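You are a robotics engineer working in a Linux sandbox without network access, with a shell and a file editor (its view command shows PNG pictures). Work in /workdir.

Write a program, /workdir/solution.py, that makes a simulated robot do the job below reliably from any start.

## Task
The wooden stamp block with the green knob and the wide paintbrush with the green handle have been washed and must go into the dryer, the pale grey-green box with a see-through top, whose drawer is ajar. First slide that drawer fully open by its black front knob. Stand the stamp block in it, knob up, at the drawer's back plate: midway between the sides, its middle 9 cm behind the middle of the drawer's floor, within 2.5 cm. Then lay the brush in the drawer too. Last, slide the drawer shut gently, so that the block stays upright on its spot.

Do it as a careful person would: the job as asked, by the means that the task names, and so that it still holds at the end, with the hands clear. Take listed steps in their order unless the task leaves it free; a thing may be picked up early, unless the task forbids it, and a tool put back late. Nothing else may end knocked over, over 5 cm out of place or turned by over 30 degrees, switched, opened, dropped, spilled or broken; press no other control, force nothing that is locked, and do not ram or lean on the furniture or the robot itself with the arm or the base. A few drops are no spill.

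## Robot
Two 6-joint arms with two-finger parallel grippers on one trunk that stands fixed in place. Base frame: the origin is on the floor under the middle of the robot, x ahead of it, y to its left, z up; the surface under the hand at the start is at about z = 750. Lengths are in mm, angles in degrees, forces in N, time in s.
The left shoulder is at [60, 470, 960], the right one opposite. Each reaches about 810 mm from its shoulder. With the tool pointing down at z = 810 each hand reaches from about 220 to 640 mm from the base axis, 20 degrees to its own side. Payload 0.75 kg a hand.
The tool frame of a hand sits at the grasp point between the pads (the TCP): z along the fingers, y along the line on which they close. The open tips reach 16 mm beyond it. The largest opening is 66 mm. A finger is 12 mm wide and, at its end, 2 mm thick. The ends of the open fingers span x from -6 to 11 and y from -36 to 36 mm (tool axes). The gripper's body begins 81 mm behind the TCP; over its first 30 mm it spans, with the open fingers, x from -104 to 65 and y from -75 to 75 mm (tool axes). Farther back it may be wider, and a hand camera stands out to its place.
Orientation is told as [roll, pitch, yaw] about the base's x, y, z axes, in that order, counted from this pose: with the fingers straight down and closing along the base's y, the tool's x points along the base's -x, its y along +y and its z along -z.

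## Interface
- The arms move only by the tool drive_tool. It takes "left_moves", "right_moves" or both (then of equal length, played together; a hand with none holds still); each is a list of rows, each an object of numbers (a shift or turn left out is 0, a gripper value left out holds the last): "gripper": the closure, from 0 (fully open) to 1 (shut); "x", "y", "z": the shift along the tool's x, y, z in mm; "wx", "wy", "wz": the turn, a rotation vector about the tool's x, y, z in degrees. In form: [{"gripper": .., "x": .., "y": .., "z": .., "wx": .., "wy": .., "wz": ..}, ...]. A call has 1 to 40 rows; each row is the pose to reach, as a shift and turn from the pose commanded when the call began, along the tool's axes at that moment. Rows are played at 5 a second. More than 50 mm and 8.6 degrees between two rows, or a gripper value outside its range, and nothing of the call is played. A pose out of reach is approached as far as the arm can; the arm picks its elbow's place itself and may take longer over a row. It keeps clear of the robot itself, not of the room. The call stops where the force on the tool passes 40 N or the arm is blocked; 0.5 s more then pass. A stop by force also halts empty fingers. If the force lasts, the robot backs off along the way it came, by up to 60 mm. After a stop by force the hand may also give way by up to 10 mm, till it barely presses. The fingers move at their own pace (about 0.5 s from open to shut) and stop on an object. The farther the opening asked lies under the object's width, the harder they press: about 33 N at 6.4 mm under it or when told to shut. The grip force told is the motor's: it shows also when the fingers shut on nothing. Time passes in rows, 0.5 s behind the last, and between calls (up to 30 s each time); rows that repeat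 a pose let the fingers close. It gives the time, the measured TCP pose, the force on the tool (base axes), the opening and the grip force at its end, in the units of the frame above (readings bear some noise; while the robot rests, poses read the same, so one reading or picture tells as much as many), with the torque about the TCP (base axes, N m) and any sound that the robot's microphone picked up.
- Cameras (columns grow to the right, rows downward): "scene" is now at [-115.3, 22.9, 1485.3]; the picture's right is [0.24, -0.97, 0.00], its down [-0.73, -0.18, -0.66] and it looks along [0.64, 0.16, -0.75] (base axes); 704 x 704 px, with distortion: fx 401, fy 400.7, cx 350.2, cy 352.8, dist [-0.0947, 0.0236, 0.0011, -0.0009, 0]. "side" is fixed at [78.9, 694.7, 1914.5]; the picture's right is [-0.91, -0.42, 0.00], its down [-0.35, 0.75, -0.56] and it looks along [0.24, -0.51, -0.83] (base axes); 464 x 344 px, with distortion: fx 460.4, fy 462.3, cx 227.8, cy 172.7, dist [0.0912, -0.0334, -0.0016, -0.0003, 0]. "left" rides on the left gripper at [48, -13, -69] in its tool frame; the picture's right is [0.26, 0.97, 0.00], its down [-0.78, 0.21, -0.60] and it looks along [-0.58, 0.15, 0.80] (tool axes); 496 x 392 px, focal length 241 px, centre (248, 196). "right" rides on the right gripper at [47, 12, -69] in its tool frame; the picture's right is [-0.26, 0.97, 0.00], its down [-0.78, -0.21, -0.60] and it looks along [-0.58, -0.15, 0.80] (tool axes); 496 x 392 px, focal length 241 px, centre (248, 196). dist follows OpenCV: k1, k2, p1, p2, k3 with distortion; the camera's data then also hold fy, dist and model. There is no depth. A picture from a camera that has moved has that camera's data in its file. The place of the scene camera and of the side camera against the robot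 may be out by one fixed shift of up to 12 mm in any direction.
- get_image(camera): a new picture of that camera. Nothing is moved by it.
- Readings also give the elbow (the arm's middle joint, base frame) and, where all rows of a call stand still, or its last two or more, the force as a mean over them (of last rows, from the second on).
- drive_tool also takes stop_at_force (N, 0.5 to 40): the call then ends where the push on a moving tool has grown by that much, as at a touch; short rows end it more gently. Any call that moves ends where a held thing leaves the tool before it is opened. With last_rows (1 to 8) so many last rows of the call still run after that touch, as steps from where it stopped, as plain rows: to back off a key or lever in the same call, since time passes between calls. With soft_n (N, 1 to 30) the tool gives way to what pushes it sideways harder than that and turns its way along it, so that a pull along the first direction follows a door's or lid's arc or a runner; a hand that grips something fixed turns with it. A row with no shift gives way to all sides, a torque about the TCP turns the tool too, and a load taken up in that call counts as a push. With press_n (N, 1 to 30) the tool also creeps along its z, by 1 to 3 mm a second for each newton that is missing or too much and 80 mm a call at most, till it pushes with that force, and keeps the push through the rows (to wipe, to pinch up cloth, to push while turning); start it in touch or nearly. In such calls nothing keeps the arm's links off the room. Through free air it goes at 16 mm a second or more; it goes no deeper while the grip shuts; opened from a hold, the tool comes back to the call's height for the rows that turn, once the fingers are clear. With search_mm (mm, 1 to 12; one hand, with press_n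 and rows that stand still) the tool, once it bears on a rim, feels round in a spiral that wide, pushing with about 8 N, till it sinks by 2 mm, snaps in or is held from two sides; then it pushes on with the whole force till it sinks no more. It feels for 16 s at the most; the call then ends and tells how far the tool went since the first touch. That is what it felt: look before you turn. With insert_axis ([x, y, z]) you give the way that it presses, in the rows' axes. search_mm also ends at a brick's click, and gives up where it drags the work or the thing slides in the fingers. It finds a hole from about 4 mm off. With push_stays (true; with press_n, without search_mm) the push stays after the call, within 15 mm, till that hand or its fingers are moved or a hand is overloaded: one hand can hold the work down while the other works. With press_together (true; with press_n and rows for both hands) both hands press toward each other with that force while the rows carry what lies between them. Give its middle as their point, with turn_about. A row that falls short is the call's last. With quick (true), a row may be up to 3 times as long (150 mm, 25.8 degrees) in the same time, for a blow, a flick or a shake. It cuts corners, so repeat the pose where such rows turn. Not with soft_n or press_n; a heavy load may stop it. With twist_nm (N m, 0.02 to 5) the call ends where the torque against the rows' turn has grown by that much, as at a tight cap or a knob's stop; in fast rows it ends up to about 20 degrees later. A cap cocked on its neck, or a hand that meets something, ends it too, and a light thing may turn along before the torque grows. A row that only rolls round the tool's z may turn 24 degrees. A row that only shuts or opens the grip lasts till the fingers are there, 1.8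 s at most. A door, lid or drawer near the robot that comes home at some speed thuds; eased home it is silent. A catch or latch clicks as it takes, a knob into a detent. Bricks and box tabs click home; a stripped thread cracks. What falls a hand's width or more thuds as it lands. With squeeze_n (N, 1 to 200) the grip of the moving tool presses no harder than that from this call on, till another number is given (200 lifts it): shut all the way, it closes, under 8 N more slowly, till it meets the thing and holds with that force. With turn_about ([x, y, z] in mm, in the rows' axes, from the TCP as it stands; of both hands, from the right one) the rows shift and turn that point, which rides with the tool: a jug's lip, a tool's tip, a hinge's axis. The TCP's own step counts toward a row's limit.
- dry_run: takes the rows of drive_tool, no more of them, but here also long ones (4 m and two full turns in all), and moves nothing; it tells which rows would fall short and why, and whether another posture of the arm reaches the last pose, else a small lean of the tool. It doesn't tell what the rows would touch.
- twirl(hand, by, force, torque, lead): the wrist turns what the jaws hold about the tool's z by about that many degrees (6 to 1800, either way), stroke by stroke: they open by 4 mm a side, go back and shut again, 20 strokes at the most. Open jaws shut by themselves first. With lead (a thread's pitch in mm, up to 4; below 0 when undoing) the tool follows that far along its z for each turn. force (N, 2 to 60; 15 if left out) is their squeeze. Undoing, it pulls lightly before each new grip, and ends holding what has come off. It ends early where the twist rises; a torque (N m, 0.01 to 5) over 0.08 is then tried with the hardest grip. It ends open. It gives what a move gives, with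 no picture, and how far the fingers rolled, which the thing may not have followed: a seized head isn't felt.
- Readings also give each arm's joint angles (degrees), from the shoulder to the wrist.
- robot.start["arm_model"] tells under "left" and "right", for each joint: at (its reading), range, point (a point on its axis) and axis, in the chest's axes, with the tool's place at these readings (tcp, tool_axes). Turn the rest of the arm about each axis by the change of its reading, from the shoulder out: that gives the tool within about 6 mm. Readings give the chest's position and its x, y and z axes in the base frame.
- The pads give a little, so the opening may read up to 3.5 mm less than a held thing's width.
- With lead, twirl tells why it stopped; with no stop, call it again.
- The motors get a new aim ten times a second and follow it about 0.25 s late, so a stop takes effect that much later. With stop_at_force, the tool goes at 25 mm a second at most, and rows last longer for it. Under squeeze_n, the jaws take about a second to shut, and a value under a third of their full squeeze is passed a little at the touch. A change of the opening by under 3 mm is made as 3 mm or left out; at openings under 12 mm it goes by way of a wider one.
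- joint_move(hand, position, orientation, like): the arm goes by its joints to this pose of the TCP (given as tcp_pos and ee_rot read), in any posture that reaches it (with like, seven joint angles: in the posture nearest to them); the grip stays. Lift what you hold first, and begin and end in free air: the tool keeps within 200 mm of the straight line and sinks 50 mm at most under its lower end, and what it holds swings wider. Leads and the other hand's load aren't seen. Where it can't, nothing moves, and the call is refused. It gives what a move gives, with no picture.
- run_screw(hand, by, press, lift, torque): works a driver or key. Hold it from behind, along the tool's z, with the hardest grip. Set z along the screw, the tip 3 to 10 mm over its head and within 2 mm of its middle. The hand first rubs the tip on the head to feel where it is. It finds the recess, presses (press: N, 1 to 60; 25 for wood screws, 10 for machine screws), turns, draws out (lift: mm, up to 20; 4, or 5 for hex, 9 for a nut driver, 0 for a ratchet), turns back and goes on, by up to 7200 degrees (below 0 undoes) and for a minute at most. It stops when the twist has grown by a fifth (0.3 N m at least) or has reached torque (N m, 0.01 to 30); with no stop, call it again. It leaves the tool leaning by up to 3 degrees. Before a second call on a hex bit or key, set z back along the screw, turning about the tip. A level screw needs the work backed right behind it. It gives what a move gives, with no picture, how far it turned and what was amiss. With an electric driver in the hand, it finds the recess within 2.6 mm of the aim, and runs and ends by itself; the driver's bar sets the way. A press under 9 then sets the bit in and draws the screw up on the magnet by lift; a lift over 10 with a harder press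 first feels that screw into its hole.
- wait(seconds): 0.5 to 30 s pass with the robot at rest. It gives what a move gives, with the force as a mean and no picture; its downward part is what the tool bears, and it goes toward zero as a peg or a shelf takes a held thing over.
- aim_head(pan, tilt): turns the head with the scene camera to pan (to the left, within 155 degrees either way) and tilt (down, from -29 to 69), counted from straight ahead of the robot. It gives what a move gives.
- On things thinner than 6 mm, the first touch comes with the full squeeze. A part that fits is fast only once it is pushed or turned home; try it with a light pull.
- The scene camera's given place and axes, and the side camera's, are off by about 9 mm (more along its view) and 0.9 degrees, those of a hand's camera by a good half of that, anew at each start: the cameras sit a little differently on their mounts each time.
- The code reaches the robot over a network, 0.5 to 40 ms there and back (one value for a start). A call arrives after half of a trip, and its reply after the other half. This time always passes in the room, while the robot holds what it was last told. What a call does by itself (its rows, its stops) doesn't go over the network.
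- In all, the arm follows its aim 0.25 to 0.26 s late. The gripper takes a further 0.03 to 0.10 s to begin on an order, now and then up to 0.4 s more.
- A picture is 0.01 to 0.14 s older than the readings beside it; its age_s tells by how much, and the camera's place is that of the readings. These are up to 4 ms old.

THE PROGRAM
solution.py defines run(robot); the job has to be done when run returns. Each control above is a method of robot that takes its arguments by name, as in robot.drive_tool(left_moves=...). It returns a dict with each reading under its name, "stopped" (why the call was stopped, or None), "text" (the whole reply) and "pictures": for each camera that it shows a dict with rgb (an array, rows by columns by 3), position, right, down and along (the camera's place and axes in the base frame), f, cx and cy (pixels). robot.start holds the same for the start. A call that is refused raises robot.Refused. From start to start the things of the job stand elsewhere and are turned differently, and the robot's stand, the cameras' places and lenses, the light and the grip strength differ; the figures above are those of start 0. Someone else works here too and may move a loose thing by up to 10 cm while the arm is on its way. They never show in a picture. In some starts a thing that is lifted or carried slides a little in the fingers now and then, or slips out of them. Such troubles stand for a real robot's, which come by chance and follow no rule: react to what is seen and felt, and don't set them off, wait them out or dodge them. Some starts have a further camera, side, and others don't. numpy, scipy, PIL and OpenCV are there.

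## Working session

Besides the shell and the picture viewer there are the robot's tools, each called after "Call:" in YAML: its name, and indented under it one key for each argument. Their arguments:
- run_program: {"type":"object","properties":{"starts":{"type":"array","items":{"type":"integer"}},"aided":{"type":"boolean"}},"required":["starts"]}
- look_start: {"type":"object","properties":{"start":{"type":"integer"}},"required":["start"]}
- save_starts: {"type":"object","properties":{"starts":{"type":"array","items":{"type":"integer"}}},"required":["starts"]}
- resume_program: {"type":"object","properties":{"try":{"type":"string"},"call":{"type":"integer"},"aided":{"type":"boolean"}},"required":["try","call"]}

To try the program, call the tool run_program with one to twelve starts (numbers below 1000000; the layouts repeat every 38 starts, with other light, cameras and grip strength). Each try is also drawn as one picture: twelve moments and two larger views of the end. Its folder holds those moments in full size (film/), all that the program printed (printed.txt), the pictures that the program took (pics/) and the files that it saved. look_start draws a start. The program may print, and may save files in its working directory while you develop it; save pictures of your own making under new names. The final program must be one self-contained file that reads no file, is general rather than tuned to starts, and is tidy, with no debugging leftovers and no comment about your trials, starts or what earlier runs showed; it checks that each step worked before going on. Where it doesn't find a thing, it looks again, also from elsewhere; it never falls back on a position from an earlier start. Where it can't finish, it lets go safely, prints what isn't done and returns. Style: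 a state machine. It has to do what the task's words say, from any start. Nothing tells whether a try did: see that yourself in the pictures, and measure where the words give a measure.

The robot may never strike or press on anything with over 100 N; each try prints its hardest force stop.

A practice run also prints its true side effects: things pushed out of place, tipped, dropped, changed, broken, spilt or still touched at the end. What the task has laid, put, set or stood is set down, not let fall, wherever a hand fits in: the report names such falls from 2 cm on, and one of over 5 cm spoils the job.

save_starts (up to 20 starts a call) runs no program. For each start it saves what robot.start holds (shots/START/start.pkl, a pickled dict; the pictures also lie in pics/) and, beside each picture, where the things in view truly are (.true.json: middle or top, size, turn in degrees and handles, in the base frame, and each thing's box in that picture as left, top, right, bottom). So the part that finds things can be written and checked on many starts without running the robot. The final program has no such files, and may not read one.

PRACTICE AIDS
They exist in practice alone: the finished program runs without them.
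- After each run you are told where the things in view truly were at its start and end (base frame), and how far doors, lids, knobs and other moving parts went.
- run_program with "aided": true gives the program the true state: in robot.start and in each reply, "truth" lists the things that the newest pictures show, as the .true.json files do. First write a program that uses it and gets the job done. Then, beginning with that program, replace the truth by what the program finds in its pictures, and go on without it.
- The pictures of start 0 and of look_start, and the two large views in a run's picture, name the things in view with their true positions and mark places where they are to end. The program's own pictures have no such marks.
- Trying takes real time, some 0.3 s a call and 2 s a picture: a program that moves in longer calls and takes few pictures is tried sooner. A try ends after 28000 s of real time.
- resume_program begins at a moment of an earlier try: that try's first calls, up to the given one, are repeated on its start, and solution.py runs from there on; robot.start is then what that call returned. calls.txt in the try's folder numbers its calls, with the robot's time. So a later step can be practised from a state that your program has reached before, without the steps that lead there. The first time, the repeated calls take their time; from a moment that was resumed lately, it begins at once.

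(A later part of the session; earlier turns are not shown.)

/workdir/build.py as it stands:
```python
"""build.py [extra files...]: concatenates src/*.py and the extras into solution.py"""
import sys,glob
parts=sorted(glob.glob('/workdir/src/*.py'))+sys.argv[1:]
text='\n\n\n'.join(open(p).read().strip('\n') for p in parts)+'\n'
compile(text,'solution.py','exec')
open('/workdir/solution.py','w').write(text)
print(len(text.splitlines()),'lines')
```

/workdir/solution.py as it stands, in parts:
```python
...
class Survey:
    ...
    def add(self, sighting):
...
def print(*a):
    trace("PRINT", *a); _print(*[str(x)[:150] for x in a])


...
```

```bash
cd /workdir/dev; export OMP_NUM_THREADS=1 OPENBLAS_NUM_THREADS=1; nohup python3 sim.py 3,5 > /tmp/s1.txt 2>&1 &
cd /workdir; cat src/c_dryer.py; sed -n '/^def grasps/,/^def as_carried/p' src/e_room.py
```

```text
# ---------------------------------------------------------------- pictures

class View:
    """A picture with its lens and the camera's pose (x right, y down, z along)."""

    def __init__(self, picture, arm=None):
        self.rgb, self.arm = picture["rgb"], arm
        self.smooth = cv2.GaussianBlur(self.rgb.astype(np.float32), (0, 0), 0.8)
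        self.focal = np.array([picture["f"], picture.get("fy", picture["f"])])
        self.centre = np.array([picture["cx"], picture["cy"]]) - 0.5
        self.dist = np.array(picture.get("dist", np.zeros(5)), float)
        self.told = camera_pose(picture["position"], picture["right"], picture["along"])
        self.pose = self.told
        self.clear = np.ones(self.rgb.shape[:2], np.uint8)
        if arm:
            self.read, self.width = arm.read, arm.width

    def hide_fingers(self):
        for finger in finger_edges(self.width, (0, 35, 70, 95)):
            finger[2, 3] = finger[2, 2]
            outline = cv2.convexHull(self.project(finger.reshape(-1, 3), self.arm.mount)
                                     .round().astype(np.int32))
            cv2.fillConvexPoly(self.clear, outline, 0)
            cv2.polylines(self.clear, [outline], True, 0, 7)

    def without(self, solids):
        """This view with what lies behind the solids, each a convex set of points, left out."""
        view = copy.copy(self)
        view.clear = self.clear.copy()
        for points in solids:
            ahead = points[unit(apply(inverse(self.pose), points))[:, 2] > 0.1]
            if len(ahead) > 2:
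                outline = cv2.convexHull(self.project(ahead).round().astype(np.int32))
                cv2.fillConvexPoly(view.clear, outline, 0)
        return view

    def project(self, points, pose=None):
        local = apply(inverse(self.pose if pose is None else pose), points)
        flat = np.clip(local[..., :2] / np.maximum(local[..., 2:], 1), -20, 20)
        r2 = np.minimum((flat ** 2).sum(-1, keepdims=True), 3)
        k1, k2, p1, p2 = self.dist[:4]
        skew = np.array([p2, p1])
        flat = flat * (1 + k1 * r2 + k2 * r2 * r2 + 2 * (flat @ skew)[..., None]) + skew * r2
        return flat * self.focal + self.centre

    def rays(self, pixels):
        flat = (np.array(pixels, float).reshape(-1, 1, 2) - self.centre) / self.focal
        flat = cv2.undistortPoints(flat, np.eye(3), self.dist)[:, 0]
        return unit(np.c_[flat, np.ones(len(flat))]) @ self.pose[:3, :3].T

    def on_level(self, pixels, z):
        rays, eye = self.rays(pixels), self.pose[:3, 3]
        return eye + rays * (z - eye[2]) / np.minimum(rays[:, 2:], -0.01)

    def shows(self, pixels):
        """Which pixels lie in the picture and clear of the hand's own fingers."""
        size = np.array(self.clear.shape[::-1])
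        index = np.clip(np.round(pixels), 0, size - 1).astype(int)
        inside = ((pixels > 2) & (pixels < size - 3)).all(-1)
        return inside & (self.clear[index[..., 1], index[..., 0]] > 0)


def sample(image, pixels):
    return map_coordinates(image, [pixels[..., 1], pixels[..., 0]], order=1, mode="nearest")


@dataclass
class Edges:
    """Points on a model's edges, the edges' directions, and the way to their brighter side."""
    points: np.ndarray
    along: np.ndarray
    brighter: np.ndarray

    @classmethod
    def of(cls, lines):
        parts = [(np.linspace(a, b, count), np.tile(unit(np.subtract(b, a)), (count, 1)),
                  np.tile(brighter, (count, 1))) for a, b, brighter, count in lines]
        return cls(*(np.vstack(column) for column in zip(*parts)))

    def draw(self, view, pose):
        """The points' pixels, and the edges' normals there, toward the brighter side."""
        pixels = view.project(self.points, pose)
        normals = unit(view.project(self.points + self.along, pose) - pixels)[:, ::-1] * (-1, 1)
        toward = view.project(self.points + self.brighter, pose) - pixels
        return pixels, normals * np.sign((normals * toward).sum(1))[:, None]

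    def match(self, view, image, pose, reach, least):
        """Per point: whether a step in brightness lies within reach, where, and its normal."""
        pixels, normals = self.draw(view, pose)
        steps = np.arange(-reach - 1, reach + 1.01, 0.5)
        profile = sample(image, pixels[:, None] + normals[:, None] * steps[:, None])
        steps = steps[2:-2]
        rise = (profile[:, 4:] - profile[:, :-4]) / (profile.max(1)[:, None] + 25)
        rise *= 1 - 0.4 * (steps / reach) ** 2
        rows, best = np.arange(len(rise)), np.clip(rise.argmax(1), 1, len(steps) - 2)
        before, peak, after = (rise[rows, best + k] for k in (-1, 0, 1))
        fine = np.clip((before - after) / np.minimum(before - 2 * peak + after, -1e-9) / 2, -1, 1)
        return peak > least, pixels + normals * (steps[best] + fine / 2)[:, None], normals


# ---------------------------------------------------------------- the dryer
# The dryer's frame lies on the desk under the middle of the housing's front:
# x points into the housing, y to its left.

DESK_Z = 750.0
DRAWER_TRAVEL = 205.0
KNOB = np.array([-23.5, 0.0, 58.0])
KNOB_RADIUS = 12.0
PLATE_FRONT, PLATE_BACK, PLATE_HALF, PLATE_LOW, PLATE_TOP = -6.8, -1.0, 134.2, 9.6, 102.0
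HOUSING_DEPTH, HOUSING_HALF, HOUSING_TOP = 270.0, 135.0, 104.0
WINDOW_FRONT, WINDOW_BACK, WINDOW_HALF = 21.0, 199.3, 114.1
PLATE_POINTS = 88


def dryer_edges(opening, eye):
    """The pale front plate's outline, then the edges of the housing's top, seen from eye."""
    front, back, top = PLATE_FRONT - opening, PLATE_BACK - opening, HOUSING_TOP
    end = PLATE_HALF - 6
    lines = [((front, -end, PLATE_LOW), (front, end, PLATE_LOW), UP, 30),
             ((back, -end, PLATE_TOP), (back, end, PLATE_TOP), -UP, 30)]
    for side in (1, -1):
        x, y = back if eye[1] * side > PLATE_HALF else front, side * PLATE_HALF
        lines.append(((x, y, PLATE_LOW + 6), (x, y, PLATE_TOP - 6), (0, -side, 0), 14))
    for side in (1, -1):
        y = side * WINDOW_HALF
        lines.append(((WINDOW_FRONT + 6, y, top), (WINDOW_BACK - 6, y, top), (0, side, 0), 14))
        if eye[1] * side < HOUSING_HALF:
            y = side * HOUSING_HALF
            lines.append(((6, y, top), (HOUSING_DEPTH - 6, y, top), (0, -side, 0), 14))
    for x, z, brighter in ((0, PLATE_TOP, UP), (WINDOW_FRONT, top, (-1, 0, 0)),
                           (WINDOW_BACK, top, (1, 0, 0)), (HOUSING_DEPTH, top, (-1, 0, 0))):
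        lines.append(((x, 6 - WINDOW_HALF, z), (x, WINDOW_HALF - 6, z), brighter, 14))
    return Edges.of(lines)


def match_dryer(view, pose, opening, reach):
    """Matches the dryer's edges for a camera at pose in the dryer's frame."""
    eye = pose[:3, 3]
    edges = dryer_edges(opening, eye)
    found, pixels, normals = edges.match(view, view.smooth[..., 2], pose, reach, 0.04)
    on_plate = np.arange(len(found)) < PLATE_POINTS
    part = (-opening - 3 - eye[0]) / (edges.points[:, 0] - eye[0] + 1e-9)
    crossing = eye + (edges.points - eye) * part[:, None]
    hidden = (~on_plate & (part > 0) & (part < 1) & (np.abs(crossing[:, 1]) < PLATE_HALF)
              & (crossing[:, 2] < PLATE_TOP + 5))
    shown = view.shows(view.project(edges.points, pose)) & ~hidden
    use = found & shown
    return edges.points[use], pixels[use], normals[use], on_plate[use], shown.sum()


@dataclass
class Sighting:
    """The dryer as one picture shows it."""
    view: View
    pose: np.ndarray      # the camera in the dryer's frame
    opening: float
    weight: np.ndarray    # whitens a gap from that pose
    plate_hits: int
    housing_hits: int
    share: float          # of the edge points in sight, those that fit


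def fit_dryer(view, guess, opening, doubt, reaches, start=np.zeros(7)):
    """Fits the camera's pose and the drawer's opening; doubt is (mm, degrees, mm of opening)."""
    spread, x = np.repeat(doubt, (3, 3, 1)), start
    for reach in reaches:
        points, pixels, normals, on_plate, shown = match_dryer(
            view, guess @ nudge(x[:6]), opening + x[6], reach)
        if len(points) < 30:
            return None
        points[on_plate, 0] += x[6]

        def residuals(x):
            moved = points - np.outer(on_plate, (x[6], 0, 0))
            misses = view.project(moved, guess @ nudge(x[:6])) - pixels
            return (misses * normals).sum(1), x / spread

        x, misfits, information = solve(residuals, x, reach / 4, 3)
    hits = np.abs(misfits) < 0.8
    slack = np.diag(np.repeat((1.2, 0.15), 3) ** 2)
    weight = np.linalg.cholesky(np.linalg.inv(2 * np.linalg.inv(information)[:6, :6] + slack)).T
    return Sighting(view, guess @ nudge(x[:6]), opening + x[6], weight,
                    hits[on_plate].sum(), hits[~on_plate].sum(), hits.sum() / shown)


def dark_spots(view, radius):
    """Pixels at which a dark disc of that radius lies on a pale ground, the clearest first."""
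    size = int(radius * 2.2) + 1
    distance = np.hypot(*np.mgrid[-size:size + 1, -size:size + 1]) / radius
    disc, ring = (distance < 0.75) * 1.0, ((distance > 1.4) & (distance < 2.1)) * 1.0
    score = (cv2.filter2D(view.smooth[..., 2], -1, ring / ring.sum())
             - 1.4 * cv2.filter2D(view.smooth.max(2), -1, disc / disc.sum())) * view.clear
    peaks = np.argwhere((score == cv2.dilate(score, np.ones((size, size)))) & (score > 5))
    return peaks[np.argsort(-score[tuple(peaks.T)])][:, ::-1].astype(float)


def best_sighting(sightings):
    good = [s for s in sightings
            if s and s.plate_hits >= 35 and s.housing_hits >= 20 and s.share > 0.55]
    return max(good, key=lambda s: s.plate_hits + s.housing_hits, default=None)


def search_dryer(view):
    """Looks all over a picture from the head for the black knob within the dryer's edges."""
    spots = dark_spots(view, KNOB_RADIUS * view.focal[0] / 950)
    knobs = view.on_level(spots, DESK_Z + KNOB[2]) if len(spots) else []
    trials = []
    for knob in [knob for knob in knobs if np.hypot(*knob[:2]) < 1100][:8]:
        facing = heading(knob - view.pose[:3, 3])
        for yaw, opening in itertools.product(facing + np.arange(-72, 73, 4), range(10, 210, 20)):
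            dryer = shift(*knob) @ turn("z", yaw) @ shift(*(-KNOB + (opening, 0, 0)))
            guess = inverse(dryer) @ view.pose
            trials.append((len(match_dryer(view, guess, opening, 2.5)[0]), guess, opening))
    trials.sort(key=lambda trial: -trial[0])
    return best_sighting(fit_dryer(view, guess, opening, (30, 3, 30), (6, 4, 3, 2, 2))
                         for _, guess, opening in trials[:12])


def sight_dryer(view, dryer, opening, opening_doubt=3.0):
    """Finds the dryer in a picture whose camera may be several degrees off."""
    guess = inverse(dryer) @ view.pose
    knob = apply(inverse(guess), KNOB - (opening, 0, 0))
    starts = [np.zeros(7)]
    spots = dark_spots(view, KNOB_RADIUS * view.focal[0] / np.linalg.norm(knob))
    rays = view.rays(spots) @ view.pose[:3, :3] if len(spots) else []
    for ray in [ray for ray in rays if ray @ unit(knob) > np.cos(np.radians(16))][:2]:
        onto = np.degrees(np.cross(ray, unit(knob)))
        for roll, nearer in itertools.product((0, -5, 5), (0, -18, 18)):
            starts.append(np.r_[unit(knob) * nearer, onto + unit(knob) * roll, 0])
    return best_sighting(fit_dryer(view, guess, opening, (20, 6, opening_doubt),
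                                   (9, 6, 4, 3, 2.5), start) for start in starts)


# ---------------------------------------------------------------- self-calibration

def fit_mount(views):
    """The hand camera's pose on the tool, from the open fingers: they stay dark in all views.

    A gleam on a finger makes strong edges within it, so it is the whole outline that counts.
    """
    view, nominal = views[0], camera_pose(*HAND_CAMERAS[views[0].arm.side])
    brightest = np.max([other.smooth[..., 0] for other in views], axis=0)
    lines = []
    for side, finger in zip((1, -1), finger_edges(view.width, (0, 3, 35, 50))):
        tip = np.linspace(finger[0, 0], finger[1, 0], 6)
        lines += [(finger[0, 1], finger[0, 3], (-1, 0, 0), 16), (tip[1], tip[4], UP, 10),
                  (finger[2, 1], finger[2, 2], (0, side, 0), 12)]
    edges = Edges.of(lines)

    def contrast(step):
        pixels, normals = edges.draw(view, nominal @ shift(*step))
        return np.log((sample(brightest, pixels + 5 * normals) + 20)
                      / (sample(brightest, pixels - 5 * normals) + 20)).clip(-0.4, 0.4).mean()

    def refined(step):
        x = np.r_[step, 0, 0, 0]
        for reach in (8, 5, 3):
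            found, pixels, normals = edges.match(view, brightest, nominal @ nudge(x), reach, 0.05)

            def residuals(x):
                misses = view.project(edges.points, nominal @ nudge(x)) - pixels
                return 2 * (misses * normals).sum(1)[found], x / (8, 8, 8, 0.35, 0.35, 0.35)

            x, misfits, _ = solve(residuals, x, reach / 2)
        return (np.abs(misfits) < 1.5).sum() / len(found), nominal @ nudge(x)

    steps = sorted(itertools.product(np.arange(-17.5, 18, 2.5), repeat=3), key=contrast)
    share, mount = max(map(refined, steps[-16:]), key=lambda fit: fit[0])
    if share < 0.8:
        raise Setback("the hand camera does not show its fingers clearly")
    return mount


class Survey:
    """Ties the arms, the cameras and the dryer together from all sightings of the dryer.

    Its values: the dryer's place and yaw, the head camera's error, and per arm the joints'
    offsets and what is left of the hand camera's error.
    """

    ARM_PARTS = {"left": slice(10, 22), "right": slice(22, 34)}
    SPREAD = np.r_[50, 50, 1.5, 10, 9, 9, 9, 0.6, 0.6, 0.6,
                   np.tile([0.8, 0.8, 1.0, 2.5, 2.5, 2.5, 0.5, 0.5, 0.5, 0.25, 0.25, 0.25], 2)]

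    def __init__(self, arms):
        self.arms, self.sightings = arms, []
        self.origin = np.eye(4)
        self.values = np.zeros(len(self.SPREAD))

    def dryer(self, values=None):
        x, y, z, yaw = (self.values if values is None else values)[:4]
        return self.origin @ shift(x, y, z) @ turn("z", yaw)

    def camera(self, view, values=None):
        values = self.values if values is None else values
        if not view.arm:
            return view.told @ nudge(values[4:10])
        errors = values[self.ARM_PARTS[view.arm.side]]
        return view.arm.forward(view.read + errors[:6]) @ view.arm.mount @ nudge(errors[6:])

    def add(self, sighting):
        if not self.sightings:
            seen = sighting.view.pose @ inverse(sighting.pose)
            self.origin = shift(*seen[:2, 3], DESK_Z) @ turn("z", heading(seen[:3, 0]))
        self.sightings.append(sighting)

        def residuals(values):
            back = inverse(self.dryer(values))
            misfits = [s.weight @ gap(s.pose, back @ self.camera(s.view, values))
                       for s in self.sightings]
            return np.concatenate(misfits), values / self.SPREAD

        self.values = solve(residuals, solve(residuals, self.values, rounds=2)[0], 2.5, 2)[0]
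        for side, arm in self.arms.items():
            arm.offsets = self.values[self.ARM_PARTS[side]][:6]
def grasps(shape, pose, level):
    """Ways to hold a thing at rest on that level, as (cost, hand's pose in the thing's frame)."""
    yaws, places = heading(pose[:3, 2]) + np.array([0, 180]), [0]
    styles = [(tilt, 4, 0) for tilt in (0, -15, 15, -29, 29)]   # with depth and set-back
    if standing(pose):
        yaws, leans = heading(pose[:3, 0]) + np.arange(0, 360, 15), range(0, 51, 10)
        styles += [(0, -5, 0), (0, -8, 5)]
    elif shape is STAMP:
        leans = range(-35, 36, 5)
    else:
        leans, places = range(-30, 41, 10), (0, 25, -30, -55)
    tips = finger_edges(shape.width + JAW_MARGIN * (shape is STAMP), [0]).reshape(-1, 3)
    for yaw, lean, (tilt, depth, back), place in itertools.product(yaws, leans, styles, places):
        hand = (shift(*apply(pose, (0, 0, place))) @ turn("z", yaw) @ turn("x", tilt)
                @ hand_pose((0, 0, 0), 0, lean) @ shift(back - PAD_MIDDLE, 0, depth))
        too_low = max(0, level + 0.5 - apply(hand, tips)[:, 2].min())
        cost = (lean / 30) ** 2 + (tilt / (12 if shape is STAMP else 7)) ** 2 + (place / 16) ** 2
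        yield (cost + (4 - depth) / 2 + back,
               inverse(pose) @ hand @ shift(z=too_low / hand[2, 2]))


def as_carried(shape, grasp, goal):
```

```bash
cd /workdir; python3 build.py; awk 'length>100' solution.py; python3 - <<'E'
import ast,re,collections
s=open('solution.py').read(); t=ast.parse(s)
defs=set()
for n in ast.walk(t):
    if isinstance(n,(ast.FunctionDef,ast.ClassDef)): defs.add(n.name)
    elif isinstance(n,ast.Name) and isinstance(n.ctx,ast.Store): defs.add(n.id)
    elif isinstance(n,ast.Attribute) and isinstance(n.ctx,ast.Store): defs.add(n.attr)
    elif isinstance(n,ast.alias): defs.add(n.asname or n.name)
print([d for d in sorted(defs) if len(re.findall(r'\b'+re.escape(d)+r'\b',s))<2])
E
grep -nE "open\(|truth|pickle|start [0-9]|trial|debug" solution.py; cp solution.py dev/cand_a.py
```

```text
1800 lines
['__post_init__', 'check_stamp', 'clear_way', 'find_dryer', 'give_up', 'lay_brush', 'open_drawer', 'pick_up', 'recover', 'set_down', 'shut_drawer', 'stand_stamp', 'withdraw']
574:    trials = []
580:            trials.append((len(match_dryer(view, guess, opening, 2.5)[0]), guess, opening))
581:    trials.sort(key=lambda trial: -trial[0])
583:                         for _, guess, opening in trials[:12])
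```

Call:
run_program:
  starts: [190,193,196,199,203,206,209,212,215,217,221,226]

```text
start 190: the program ran to its end; ended at 287 s after 159 calls; force stops 0; side effects: none; picture: runs/024_start190/film.png
truly, at the start (base frame, mm): dryer drawer middle [636.0, 185.0, 782.0], slid to 50.0 (shut 0.0, open 205.0); rubber stamp middle [325.0, 196.0, 783.0], turned -90.0 degrees; dryer tray top [682.0, 185.0, 765.0], turned -90.0 degrees; wide brush middle [318.0, 3.0, 756.0], turned -2.0 degrees; gesso cup middle [520.0, -20.0, 771.0], turned -90.0 degrees; gesso pump middle [659.0, -115.0, 923.0], slid to -0.0 (shut 0.0, open 13.0); mixing cup middle [620.0, -15.0, 771.0], turned -90.0 degrees; gesso bottle middle [670.0, -115.0, 820.0], turned -90.0 degrees; practice canvas board middle [535.0, -245.0, 752.0], turned -86.0 degrees
truly, at the end (base frame, mm): dryer drawer middle [686.0, 185.0, 782.0], slid to 0.1 (shut 0.0, open 205.0); rubber stamp middle [808.0, 185.0, 800.0], turned -77.0 degrees; dryer tray top [732.0, 185.0, 765.0], turned -90.0 degrees; paint rag middle [292.0, -605.0, 751.0], its own corners [[200.0, -539.0, 751.0], [230.0, -697.0, 753.0], [384.0, -672.0, 753.0], [359.0, -514.0, 751.0]], 100% lying open; wheel head middle [535.0, -430.0, 789.0], turned to -0.0 degrees (shut 0.0, open 360.0); half-done ring painting middle [490.0, -635.0, 752.0], turned -96.0 degrees; banding wheel middle [535.0, -430.0, 765.0], turned -90.0 degrees
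truly, parts that move: dryer drawer slides from 0 (shut) to 205 (open) mm: 50 at the start, -0 to 205 on the way, 0.1 at the end; gesso pump slides from 0 (shut) to 13 (open) mm: -0 at the start, -0 to -0 on the way, -0 at the end; wheel head turns from 0 (shut) to 360 (open) degrees: -0 at the start, -0 to -0 on the way, -0 at the end; mixer power button slides from 0 (shut) to 2 (open) mm: -0 at the start, -0 to -0 on the way, -0 at the end; mixer cup slides from 0 (shut) to 4 (open) mm: -0 at the start, -0 to -0 on the way, -0 at the end; mixer counterweight turns from 0 (shut) to 360 (open) degrees: 0 at the start, 0 to 0 on the way, 0 at the end; dryer dial turns from 0 (shut) to 180 (open) degrees: 0 at the start, 0 to 0 on the way, 0 at the end; dryer fan turns from 0 (shut) to 360 (open) degrees: 0 at the start, -0.1 to 0 on the way, -0.1 at the end
Could not pick a thing up: the brush has moved
Done: the stamp stands on its spot and the brush lies in the shut drawer.

start 193: the program ran to its end; ended at 224 s after 125 calls; force stops 0; side effects: none; picture: runs/024_start193/film.png
truly, at the start (base frame, mm): dryer drawer middle [637.0, 185.0, 782.0], slid to 50.0 (shut 0.0, open 205.0); rubber stamp middle [318.0, 198.0, 783.0], turned -90.0 degrees; dryer tray top [682.0, 185.0, 765.0], turned -90.0 degrees; wide brush middle [235.0, 1.0, 756.0], turned 93.0 degrees; gesso cup middle [520.0, -20.0, 771.0], turned -90.0 degrees; gesso pump middle [659.0, -115.0, 923.0], slid to -0.0 (shut 0.0, open 13.0); mixing cup middle [620.0, -15.0, 771.0], turned -90.0 degrees
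truly, at the end (base frame, mm): dryer drawer middle [686.0, 185.0, 782.0], slid to 0.0 (shut 0.0, open 205.0); rubber stamp middle [816.0, 183.0, 800.0], turned -91.0 degrees; dryer tray top [732.0, 185.0, 765.0], turned -90.0 degrees; wide brush middle [688.0, 185.0, 773.0], turned 75.0 degrees; paint rag middle [292.0, -605.0, 751.0], its own corners [[200.0, -539.0, 751.0], [230.0, -697.0, 753.0], [384.0, -672.0, 753.0], [359.0, -514.0, 751.0]], 100% lying open; wheel head middle [535.0, -430.0, 789.0], turned to -0.0 degrees (shut 0.0, open 360.0); half-done ring painting middle [490.0, -635.0, 752.0], turned -96.0 degrees; banding wheel middle [535.0, -430.0, 765.0], turned -90.0 degrees
truly, parts that move: dryer drawer slides from 0 (shut) to 205 (open) mm: 50 at the start, 0 to 205 on the way, 0 at the end; gesso pump slides from 0 (shut) to 13 (open) mm: -0 at the start, -0 to -0 on the way, -0 at the end; wheel head turns from 0 (shut) to 360 (open) degrees: -0 at the start, -0 to -0 on the way, -0 at the end; mixer power button slides from 0 (shut) to 2 (open) mm: -0 at the start, -0 to -0 on the way, -0 at the end; mixer cup slides from 0 (shut) to 4 (open) mm: -0 at the start, -0 to -0 on the way, -0 at the end; dryer dial turns from 0 (shut) to 180 (open) degrees: 0 at the start, 0 to 0 on the way, 0 at the end; dryer fan turns from 0 (shut) to 360 (open) degrees: 0 at the start, 0 to 0 on the way, -0 at the end; mixer counterweight turns from 0 (shut) to 360 (open) degrees: 0 at the start, 0 to 0 on the way, 0 at the end
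Done: the stamp stands on its spot and the brush lies in the shut drawer.

start 196: the program ran to its end; ended at 224 s after 127 calls; force stops 0; side effects: none; picture: runs/024_start196/film.png
truly, at the start (base frame, mm): dryer drawer middle [587.0, 185.0, 782.0], slid to 50.0 (shut 0.0, open 205.0); rubber stamp middle [248.0, 175.0, 783.0], turned -90.0 degrees; dryer tray top [632.0, 185.0, 765.0], turned -90.0 degrees; wide brush middle [332.0, -77.0, 756.0], turned 151.0 degrees; gesso cup middle [470.0, -20.0, 771.0], turned -90.0 degrees; gesso pump middle [609.0, -115.0, 923.0], slid to -0.0 (shut 0.0, open 13.0); mixing cup middle [570.0, -15.0, 771.0], turned -90.0 degrees; gesso bottle middle [620.0, -115.0, 820.0], turned -90.0 degrees; practice canvas board middle [485.0, -245.0, 752.0], turned -86.0 degrees; mixer power button middle [718.0, -30.0, 784.0], slid to -0.0 (shut 0.0, open 2.0)
truly, at the end (base frame, mm): dryer drawer middle [636.0, 185.0, 782.0], slid to -0.0 (shut 0.0, open 205.0); rubber stamp middle [768.0, 186.0, 800.0], turned 89.0 degrees; dryer tray top [682.0, 185.0, 765.0], turned -90.0 degrees; wide brush middle [661.0, 192.0, 773.0], turned 90.0 degrees; paint rag middle [242.0, -605.0, 751.0], its own corners [[150.0, -539.0, 751.0], [180.0, -697.0, 753.0], [334.0, -672.0, 753.0], [309.0, -514.0, 751.0]], 100% lying open; wheel head middle [485.0, -430.0, 789.0], turned to -0.0 degrees (shut 0.0, open 360.0); half-done ring painting middle [440.0, -635.0, 752.0], turned -96.0 degrees; banding wheel middle [485.0, -430.0, 765.0], turned -90.0 degrees
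truly, parts that move: dryer drawer slides from 0 (shut) to 205 (open) mm: 50 at the start, -0 to 205 on the way, -0 at the end; gesso pump slides from 0 (shut) to 13 (open) mm: -0 at the start, -0 to -0 on the way, -0 at the end; mixer power button slides from 0 (shut) to 2 (open) mm: -0 at the start, -0 to -0 on the way, -0 at the end; mixer cup slides from 0 (shut) to 4 (open) mm: -0 at the start, -0 to -0 on the way, -0 at the end; wheel head turns from 0 (shut) to 360 (open) degrees: -0 at the start, -0 to -0 on the way, -0 at the end; dryer dial turns from 0 (shut) to 180 (open) degrees: 0 at the start, 0 to 0 on the way, 0 at the end; dryer fan turns from 0 (shut) to 360 (open) degrees: 0 at the start, 0 to 0 on the way, -0 at the end; mixer counterweight turns from 0 (shut) to 360 (open) degrees: 0 at the start, 0 to 0 on the way, 0 at the end
Done: the stamp stands on its spot and the brush lies in the shut drawer.

start 199: the program ran to its end; ended at 314 s after 175 calls; force stops 0; side effects: none; picture: runs/024_start199/film.png
truly, at the start (base frame, mm): dryer drawer middle [687.0, 135.0, 782.0], slid to 50.0 (shut 0.0, open 205.0); rubber stamp middle [343.0, 141.0, 783.0], turned -90.0 degrees; dryer tray top [732.0, 135.0, 765.0], turned -90.0 degrees; wide brush middle [425.0, -167.0, 756.0], turned 69.0 degrees; gesso cup middle [570.0, -70.0, 771.0], turned -90.0 degrees
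truly, at the end (base frame, mm): dryer drawer middle [736.0, 135.0, 782.0], slid to 0.1 (shut 0.0, open 205.0); rubber stamp middle [861.0, 136.0, 800.0], turned -100.0 degrees; dryer tray top [782.0, 135.0, 765.0], turned -90.0 degrees; wide brush middle [766.0, 139.0, 773.0], turned 92.0 degrees; paint rag middle [342.0, -655.0, 751.0], its own corners [[250.0, -589.0, 751.0], [280.0, -747.0, 753.0], [434.0, -722.0, 753.0], [409.0, -564.0, 751.0]], 100% lying open; wheel head middle [585.0, -480.0, 789.0], turned to -0.0 degrees (shut 0.0, open 360.0)
truly, parts that move: dryer drawer slides from 0 (shut) to 205 (open) mm: 50 at the start, 0.1 to 205 on the way, 0.1 at the end; wheel head turns from 0 (shut) to 360 (open) degrees: -0 at the start, -0 to -0 on the way, -0 at the end; gesso pump slides from 0 (shut) to 13 (open) mm: -0 at the start, -0 to -0 on the way, -0 at the end; dryer fan turns from 0 (shut) to 360 (open) degrees: 0 at the start, -0.1 to 0 on the way, -0.1 at the end; dryer dial turns from 0 (shut) to 180 (open) degrees: 0 at the start, 0 to 0 on the way, 0 at the end; mixer cup slides from 0 (shut) to 4 (open) mm: -0 at the start, -0 to -0 on the way, -0 at the end; mixer counterweight turns from 0 (shut) to 360 (open) degrees: 0 at the start, 0 to 0 on the way, 0 at the end; mixer power button slides from 0 (shut) to 2 (open) mm: -0 at the start, -0 to -0 on the way, -0 at the end
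Done: the stamp stands on its spot and the brush lies in the shut drawer.

start 203: the program ran to its end; ended at 216 s after 122 calls; force stops 0; side effects: none; picture: runs/024_start203/film.png
truly, at the start (base frame, mm): dryer drawer middle [587.0, 185.0, 782.0], slid to 50.0 (shut 0.0, open 205.0); rubber stamp middle [265.0, 185.0, 783.0], turned -90.0 degrees; dryer tray top [632.0, 185.0, 765.0], turned -90.0 degrees; wide brush middle [282.0, -25.0, 756.0], turned 72.0 degrees; gesso cup middle [470.0, -20.0, 771.0], turned -90.0 degrees; gesso pump middle [609.0, -115.0, 923.0], slid to -0.0 (shut 0.0, open 13.0); mixing cup middle [570.0, -15.0, 771.0], turned -90.0 degrees; gesso bottle middle [620.0, -115.0, 820.0], turned -90.0 degrees; practice canvas board middle [485.0, -245.0, 752.0], turned -86.0 degrees; mixer power button middle [718.0, -30.0, 784.0], slid to -0.0 (shut 0.0, open 2.0)
truly, at the end (base frame, mm): dryer drawer middle [636.0, 185.0, 782.0], slid to 0.1 (shut 0.0, open 205.0); rubber stamp middle [760.0, 179.0, 800.0], turned 104.0 degrees; dryer tray top [682.0, 185.0, 765.0], turned -90.0 degrees; wide brush middle [666.0, 186.0, 773.0], turned 60.0 degrees; paint rag middle [242.0, -605.0, 751.0], its own corners [[150.0, -539.0, 751.0], [180.0, -697.0, 753.0], [334.0, -672.0, 753.0], [309.0, -514.0, 751.0]], 100% lying open; wheel head middle [485.0, -430.0, 789.0], turned to -0.0 degrees (shut 0.0, open 360.0); half-done ring painting middle [440.0, -635.0, 752.0], turned -96.0 degrees; banding wheel middle [485.0, -430.0, 765.0], turned -90.0 degrees
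truly, parts that move: dryer drawer slides from 0 (shut) to 205 (open) mm: 50 at the start, 0.1 to 205 on the way, 0.1 at the end; gesso pump slides from 0 (shut) to 13 (open) mm: -0 at the start, -0 to -0 on the way, -0 at the end; mixer power button slides from 0 (shut) to 2 (open) mm: -0 at the start, -0 to -0 on the way, -0 at the end; mixer cup slides from 0 (shut) to 4 (open) mm: -0 at the start, -0 to -0 on the way, -0 at the end; wheel head turns from 0 (shut) to 360 (open) degrees: -0 at the start, -0 to -0 on the way, -0 at the end; dryer dial turns from 0 (shut) to 180 (open) degrees: 0 at the start, 0 to 0 on the way, 0 at the end; dryer fan turns from 0 (shut) to 360 (open) degrees: 0 at the start, 0 to 0 on the way, -0 at the end; mixer counterweight turns from 0 (shut) to 360 (open) degrees: 0 at the start, 0 to 0 on the way, 0 at the end
Done: the stamp stands on its spot and the brush lies in the shut drawer.

start 206: the program ran to its end; ended at 292 s after 169 calls; force stops 0; side effects: none; picture: runs/024_start206/film.png
truly, at the start (base frame, mm): dryer drawer middle [637.0, 135.0, 782.0], slid to 50.0 (shut 0.0, open 205.0); rubber stamp middle [318.0, 135.0, 783.0], turned -90.0 degrees; dryer tray top [682.0, 135.0, 765.0], turned -90.0 degrees; wide brush middle [442.0, -38.0, 756.0], turned -100.0 degrees; gesso cup middle [520.0, -70.0, 771.0], turned -90.0 degrees; gesso pump middle [659.0, -165.0, 923.0], slid to -0.0 (shut 0.0, open 13.0); mixing cup middle [620.0, -65.0, 771.0], turned -90.0 degrees; gesso bottle middle [670.0, -165.0, 820.0], turned -90.0 degrees; practice canvas board middle [535.0, -295.0, 752.0], turned -86.0 degrees
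truly, at the end (base frame, mm): dryer drawer middle [686.0, 135.0, 782.0], slid to 0.2 (shut 0.0, open 205.0); rubber stamp middle [811.0, 134.0, 800.0], turned -101.0 degrees; dryer tray top [732.0, 135.0, 765.0], turned -90.0 degrees; wide brush middle [717.0, 137.0, 773.0], turned 90.0 degrees; paint rag middle [292.0, -655.0, 751.0], its own corners [[200.0, -589.0, 751.0], [230.0, -747.0, 753.0], [384.0, -722.0, 753.0], [359.0, -564.0, 751.0]], 100% lying open; wheel head middle [535.0, -480.0, 789.0], turned to -0.0 degrees (shut 0.0, open 360.0); banding wheel middle [535.0, -480.0, 765.0], turned -90.0 degrees; half-done ring painting middle [490.0, -685.0, 752.0], turned -96.0 degrees
truly, parts that move: dryer drawer slides from 0 (shut) to 205 (open) mm: 50 at the start, 0.2 to 205 on the way, 0.2 at the end; gesso pump slides from 0 (shut) to 13 (open) mm: -0 at the start, -0 to -0 on the way, -0 at the end; wheel head turns from 0 (shut) to 360 (open) degrees: -0 at the start, -0 to -0 on the way, -0 at the end; dryer dial turns from 0 (shut) to 180 (open) degrees: 0 at the start, 0 to 0 on the way, 0 at the end; mixer power button slides from 0 (shut) to 2 (open) mm: -0 at the start, -0 to -0 on the way, -0 at the end; dryer fan turns from 0 (shut) to 360 (open) degrees: 0 at the start, 0 to 0.1 on the way, -0 at the end; mixer cup slides from 0 (shut) to 4 (open) mm: -0 at the start, -0 to -0 on the way, -0 at the end; mixer counterweight turns from 0 (shut) to 360 (open) degrees: 0 at the start, 0 to 0 on the way, 0 at the end
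Done: the stamp stands on its spot and the brush lies in the shut drawer.

start 209: the program ran to its end; ended at 277 s after 172 calls; force stops 0; side effects: none; picture: runs/024_start209/film.png
truly, at the start (base frame, mm): dryer drawer middle [636.0, 135.0, 782.0], slid to 50.0 (shut 0.0, open 205.0); rubber stamp middle [341.0, 102.0, 783.0], turned -90.0 degrees; dryer tray top [682.0, 135.0, 765.0], turned -90.0 degrees; wide brush middle [320.0, 0.0, 756.0], turned -156.0 degrees; gesso cup middle [520.0, -70.0, 771.0], turned -90.0 degrees; gesso pump middle [659.0, -165.0, 923.0], slid to -0.0 (shut 0.0, open 13.0); mixing cup middle [620.0, -65.0, 771.0], turned -90.0 degrees
truly, at the end (base frame, mm): dryer drawer middle [686.0, 134.0, 782.0], slid to 0.1 (shut 0.0, open 205.0); rubber stamp middle [811.0, 138.0, 800.0], turned -76.0 degrees; dryer tray top [731.0, 134.0, 765.0], turned -90.0 degrees; wide brush middle [717.0, 131.0, 773.0], turned 90.0 degrees; paint rag middle [292.0, -655.0, 751.0], its own corners [[200.0, -589.0, 751.0], [230.0, -747.0, 753.0], [384.0, -722.0, 753.0], [359.0, -564.0, 751.0]], 100% lying open; wheel head middle [535.0, -480.0, 789.0], turned to -0.0 degrees (shut 0.0, open 360.0); banding wheel middle [535.0, -480.0, 765.0], turned -90.0 degrees; half-done ring painting middle [490.0, -685.0, 752.0], turned -96.0 degrees
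truly, parts that move: dryer drawer slides from 0 (shut) to 205 (open) mm: 50 at the start, -0 to 205 on the way, 0.1 at the end; gesso pump slides from 0 (shut) to 13 (open) mm: -0 at the start, -0 to -0 on the way, -0 at the end; wheel head turns from 0 (shut) to 360 (open) degrees: -0 at the start, -0 to -0 on the way, -0 at the end; mixer power button slides from 0 (shut) to 2 (open) mm: -0 at the start, -0 to -0 on the way, -0 at the end; dryer dial turns from 0 (shut) to 180 (open) degrees: 0 at the start, 0 to 0 on the way, 0 at the end; dryer fan turns from 0 (shut) to 360 (open) degrees: 0 at the start, -0.2 to 0 on the way, -0.2 at the end; mixer cup slides from 0 (shut) to 4 (open) mm: -0 at the start, -0 to -0 on the way, -0 at the end; mixer counterweight turns from 0 (shut) to 360 (open) degrees: 0 at the start, 0 to 0 on the way, 0 at the end
Could not slide the drawer shut: it still stands 3 mm open
Done: the stamp stands on its spot and the brush lies in the shut drawer.

start 212: the program ran to its end; ended at 214 s after 124 calls; force stops 0; side effects: none; picture: runs/024_start212/film.png
truly, at the start (base frame, mm): dryer drawer middle [686.0, 185.0, 782.0], slid to 50.0 (shut 0.0, open 205.0); rubber stamp middle [344.0, 161.0, 783.0], turned -90.0 degrees; dryer tray top [732.0, 185.0, 765.0], turned -90.0 degrees; wide brush middle [274.0, -107.0, 756.0], turned 32.0 degrees; gesso cup middle [570.0, -20.0, 771.0], turned -90.0 degrees; gesso pump middle [709.0, -115.0, 923.0], slid to -0.0 (shut 0.0, open 13.0)
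truly, at the end (base frame, mm): dryer drawer middle [736.0, 185.0, 782.0], slid to 0.2 (shut 0.0, open 205.0); rubber stamp middle [863.0, 180.0, 800.0], turned -78.0 degrees; wide brush middle [740.0, 187.0, 773.0], turned 76.0 degrees; paint rag middle [342.0, -605.0, 751.0], its own corners [[250.0, -539.0, 751.0], [280.0, -697.0, 753.0], [434.0, -672.0, 753.0], [409.0, -514.0, 751.0]], 100% lying open; half-done ring painting middle [540.0, -635.0, 752.0], turned -96.0 degrees
truly, parts that move: dryer drawer slides from 0 (shut) to 205 (open) mm: 50 at the start, 0.2 to 205 on the way, 0.2 at the end; gesso pump slides from 0 (shut) to 13 (open) mm: -0 at the start, -0 to -0 on the way, -0 at the end; wheel head turns from 0 (shut) to 360 (open) degrees: -0 at the start, -0 to -0 on the way, -0 at the end; mixer power button slides from 0 (shut) to 2 (open) mm: -0 at the start, -0 to -0 on the way, -0 at the end; dryer dial turns from 0 (shut) to 180 (open) degrees: 0 at the start, 0 to 0 on the way, 0 at the end; dryer fan turns from 0 (shut) to 360 (open) degrees: 0 at the start, -0.1 to 0 on the way, -0 at the end; mixer cup slides from 0 (shut) to 4 (open) mm: -0 at the start, -0 to -0 on the way, -0 at the end; mixer counterweight turns from 0 (shut) to 360 (open) degrees: 0 at the start, 0 to 0 on the way, 0 at the end
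Done: the stamp stands on its spot and the brush lies in the shut drawer.

start 215: the program ran to its end; ended at 345 s after 198 calls; force stops 0; side effects: none; picture: runs/024_start215/film.png
truly, at the start (base frame, mm): dryer drawer middle [637.0, 135.0, 782.0], slid to 50.0 (shut 0.0, open 205.0); rubber stamp middle [285.0, 118.0, 783.0], turned -90.0 degrees; dryer tray top [682.0, 135.0, 765.0], turned -90.0 degrees; wide brush middle [314.0, -200.0, 756.0], turned 142.0 degrees; gesso cup middle [520.0, -70.0, 771.0], turned -90.0 degrees; gesso pump middle [659.0, -165.0, 923.0], slid to -0.0 (shut 0.0, open 13.0); mixing cup middle [620.0, -65.0, 771.0], turned -90.0 degrees; gesso bottle middle [670.0, -165.0, 820.0], turned -90.0 degrees; practice canvas board middle [535.0, -295.0, 752.0], turned -86.0 degrees
truly, at the end (base frame, mm): dryer drawer middle [686.0, 135.0, 782.0], slid to -0.0 (shut 0.0, open 205.0); rubber stamp middle [810.0, 133.0, 800.0], turned 95.0 degrees; dryer tray top [732.0, 135.0, 765.0], turned -90.0 degrees; wide brush middle [715.0, 139.0, 773.0], turned 90.0 degrees; paint rag middle [292.0, -655.0, 751.0], its own corners [[200.0, -589.0, 751.0], [230.0, -747.0, 753.0], [384.0, -722.0, 753.0], [359.0, -564.0, 751.0]], 100% lying open; wheel head middle [535.0, -480.0, 789.0], turned to -0.0 degrees (shut 0.0, open 360.0); banding wheel middle [535.0, -480.0, 765.0], turned -90.0 degrees; half-done ring painting middle [490.0, -685.0, 752.0], turned -96.0 degrees
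truly, parts that move: dryer drawer slides from 0 (shut) to 205 (open) mm: 50 at the start, -0 to 205 on the way, -0 at the end; gesso pump slides from 0 (shut) to 13 (open) mm: -0 at the start, -0 to -0 on the way, -0 at the end; wheel head turns from 0 (shut) to 360 (open) degrees: -0 at the start, -0 to -0 on the way, -0 at the end; mixer power button slides from 0 (shut) to 2 (open) mm: -0 at the start, -0 to -0 on the way, -0 at the end; dryer dial turns from 0 (shut) to 180 (open) degrees: 0 at the start, 0 to 0 on the way, 0 at the end; dryer fan turns from 0 (shut) to 360 (open) degrees: 0 at the start, 0 to 0 on the way, -0 at the end; mixer cup slides from 0 (shut) to 4 (open) mm: -0 at the start, -0 to -0 on the way, -0 at the end; mixer counterweight turns from 0 (shut) to 360 (open) degrees: 0 at the start, 0 to 0 on the way, 0 at the end
Done: the stamp stands on its spot and the brush lies in the shut drawer.

start 217: the program ran to its end; ended at 277 s after 137 calls; force stops 0; side effects: none; picture: runs/024_start217/film.png
truly, at the start (base frame, mm): dryer drawer middle [708.0, 192.0, 782.0], slid to 50.0 (shut 0.0, open 205.0); rubber stamp middle [474.0, -45.0, 783.0], turned -45.0 degrees; dryer tray top [740.0, 224.0, 765.0], turned -45.0 degrees; wide brush middle [391.0, -74.0, 756.0], turned -38.0 degrees
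truly, at the end (base frame, mm): dryer drawer middle [743.0, 227.0, 782.0], slid to 0.0 (shut 0.0, open 205.0); rubber stamp middle [837.0, 309.0, 800.0], turned -34.0 degrees; dryer tray top [775.0, 259.0, 765.0], turned -45.0 degrees; wide brush middle [747.0, 229.0, 773.0], turned -58.0 degrees
truly, parts that move: dryer drawer slides from 0 (shut) to 205 (open) mm: 50 at the start, -0 to 205 on the way, 0 at the end; dryer fan turns from 0 (shut) to 360 (open) degrees: 0 at the start, -0.1 to 0 on the way, -0.1 at the end; dryer dial turns from 0 (shut) to 180 (open) degrees: 0 at the start, 0 to 0 on the way, 0 at the end; gesso pump slides from 0 (shut) to 13 (open) mm: -0 at the start, -0 to -0 on the way, -0 at the end; mixer cup slides from 0 (shut) to 4 (open) mm: -0 at the start, -0 to -0 on the way, -0 at the end; mixer counterweight turns from 0 (shut) to 360 (open) degrees: 0 at the start, 0 to 0 on the way, 0 at the end
Done: the stamp stands on its spot and the brush lies in the shut drawer.

start 221: the program ran to its end; ended at 233 s after 126 calls; force stops 0; side effects: none; picture: runs/024_start221/film.png
truly, at the start (base frame, mm): dryer drawer middle [637.0, 185.0, 782.0], slid to 50.0 (shut 0.0, open 205.0); rubber stamp middle [286.0, 202.0, 783.0], turned -90.0 degrees; dryer tray top [682.0, 185.0, 765.0], turned -90.0 degrees; wide brush middle [269.0, -99.0, 756.0], turned 35.0 degrees; gesso cup middle [520.0, -20.0, 771.0], turned -90.0 degrees; gesso pump middle [659.0, -115.0, 923.0], slid to -0.0 (shut 0.0, open 13.0); mixing cup middle [620.0, -15.0, 771.0], turned -90.0 degrees; practice canvas board middle [535.0, -245.0, 752.0], turned -86.0 degrees; gesso bottle middle [670.0, -115.0, 820.0], turned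 -90.0 degrees
truly, at the end (base frame, mm): dryer drawer middle [686.0, 185.0, 782.0], slid to -0.0 (shut 0.0, open 205.0); rubber stamp middle [819.0, 185.0, 800.0], turned 91.0 degrees; dryer tray top [732.0, 185.0, 765.0], turned -90.0 degrees; wide brush middle [689.0, 186.0, 773.0], turned 76.0 degrees; paint rag middle [292.0, -605.0, 751.0], its own corners [[200.0, -539.0, 751.0], [230.0, -697.0, 753.0], [384.0, -672.0, 753.0], [359.0, -514.0, 751.0]], 100% lying open; wheel head middle [535.0, -430.0, 789.0], turned to -0.0 degrees (shut 0.0, open 360.0); half-done ring painting middle [490.0, -635.0, 752.0], turned -96.0 degrees; banding wheel middle [535.0, -430.0, 765.0], turned -90.0 degrees
truly, parts that move: dryer drawer slides from 0 (shut) to 205 (open) mm: 50 at the start, -0 to 205 on the way, -0 at the end; gesso pump slides from 0 (shut) to 13 (open) mm: -0 at the start, -0 to -0 on the way, -0 at the end; wheel head turns from 0 (shut) to 360 (open) degrees: -0 at the start, -0 to -0 on the way, -0 at the end; mixer power button slides from 0 (shut) to 2 (open) mm: -0 at the start, -0 to -0 on the way, -0 at the end; mixer cup slides from 0 (shut) to 4 (open) mm: -0 at the start, -0 to -0 on the way, -0 at the end; mixer counterweight turns from 0 (shut) to 360 (open) degrees: 0 at the start, 0 to 0 on the way, 0 at the end; dryer dial turns from 0 (shut) to 180 (open) degrees: 0 at the start, 0 to 0 on the way, 0 at the end; dryer fan turns from 0 (shut) to 360 (open) degrees: 0 at the start, 0 to 0 on the way, -0 at the end
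Done: the stamp stands on its spot and the brush lies in the shut drawer.

start 226: the program ran to its end; ended at 207 s after 124 calls; force stops 0; side effects: none; picture: runs/024_start226/film.png
truly, at the start (base frame, mm): dryer drawer middle [637.0, 333.0, 782.0], slid to 50.0 (shut 0.0, open 205.0); rubber stamp middle [423.0, 130.0, 783.0], turned -45.0 degrees; dryer tray top [670.0, 366.0, 765.0], turned -45.0 degrees; wide brush middle [442.0, -76.0, 756.0], turned 117.0 degrees
truly, at the end (base frame, mm): dryer drawer middle [672.0, 369.0, 782.0], slid to -0.0 (shut 0.0, open 205.0); rubber stamp middle [769.0, 456.0, 800.0], turned -45.0 degrees; dryer tray top [704.0, 401.0, 765.0], turned -45.0 degrees; wide brush middle [672.0, 375.0, 773.0], turned 119.0 degrees
truly, parts that move: dryer drawer slides from 0 (shut) to 205 (open) mm: 50 at the start, -0 to 205 on the way, -0 at the end; gesso pump slides from 0 (shut) to 13 (open) mm: -0 at the start, -0 to -0 on the way, -0 at the end; pen drawer slides from 0 (shut) to 300 (open) mm: 0 at the start, 0 to 0 on the way, 0 at the end; dryer dial turns from 0 (shut) to 180 (open) degrees: 0 at the start, 0 to 0 on the way, 0 at the end; dryer fan turns from 0 (shut) to 360 (open) degrees: 0 at the start, -0.1 to 0 on the way, -0.1 at the end; mixer cup slides from 0 (shut) to 4 (open) mm: -0 at the start, -0 to -0 on the way, -0 at the end; mixer counterweight turns from 0 (shut) to 360 (open) degrees: 0 at the start, 0 to 0 on the way, 0 at the end
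Done: the stamp stands on its spot and the brush lies in the shut drawer.
```

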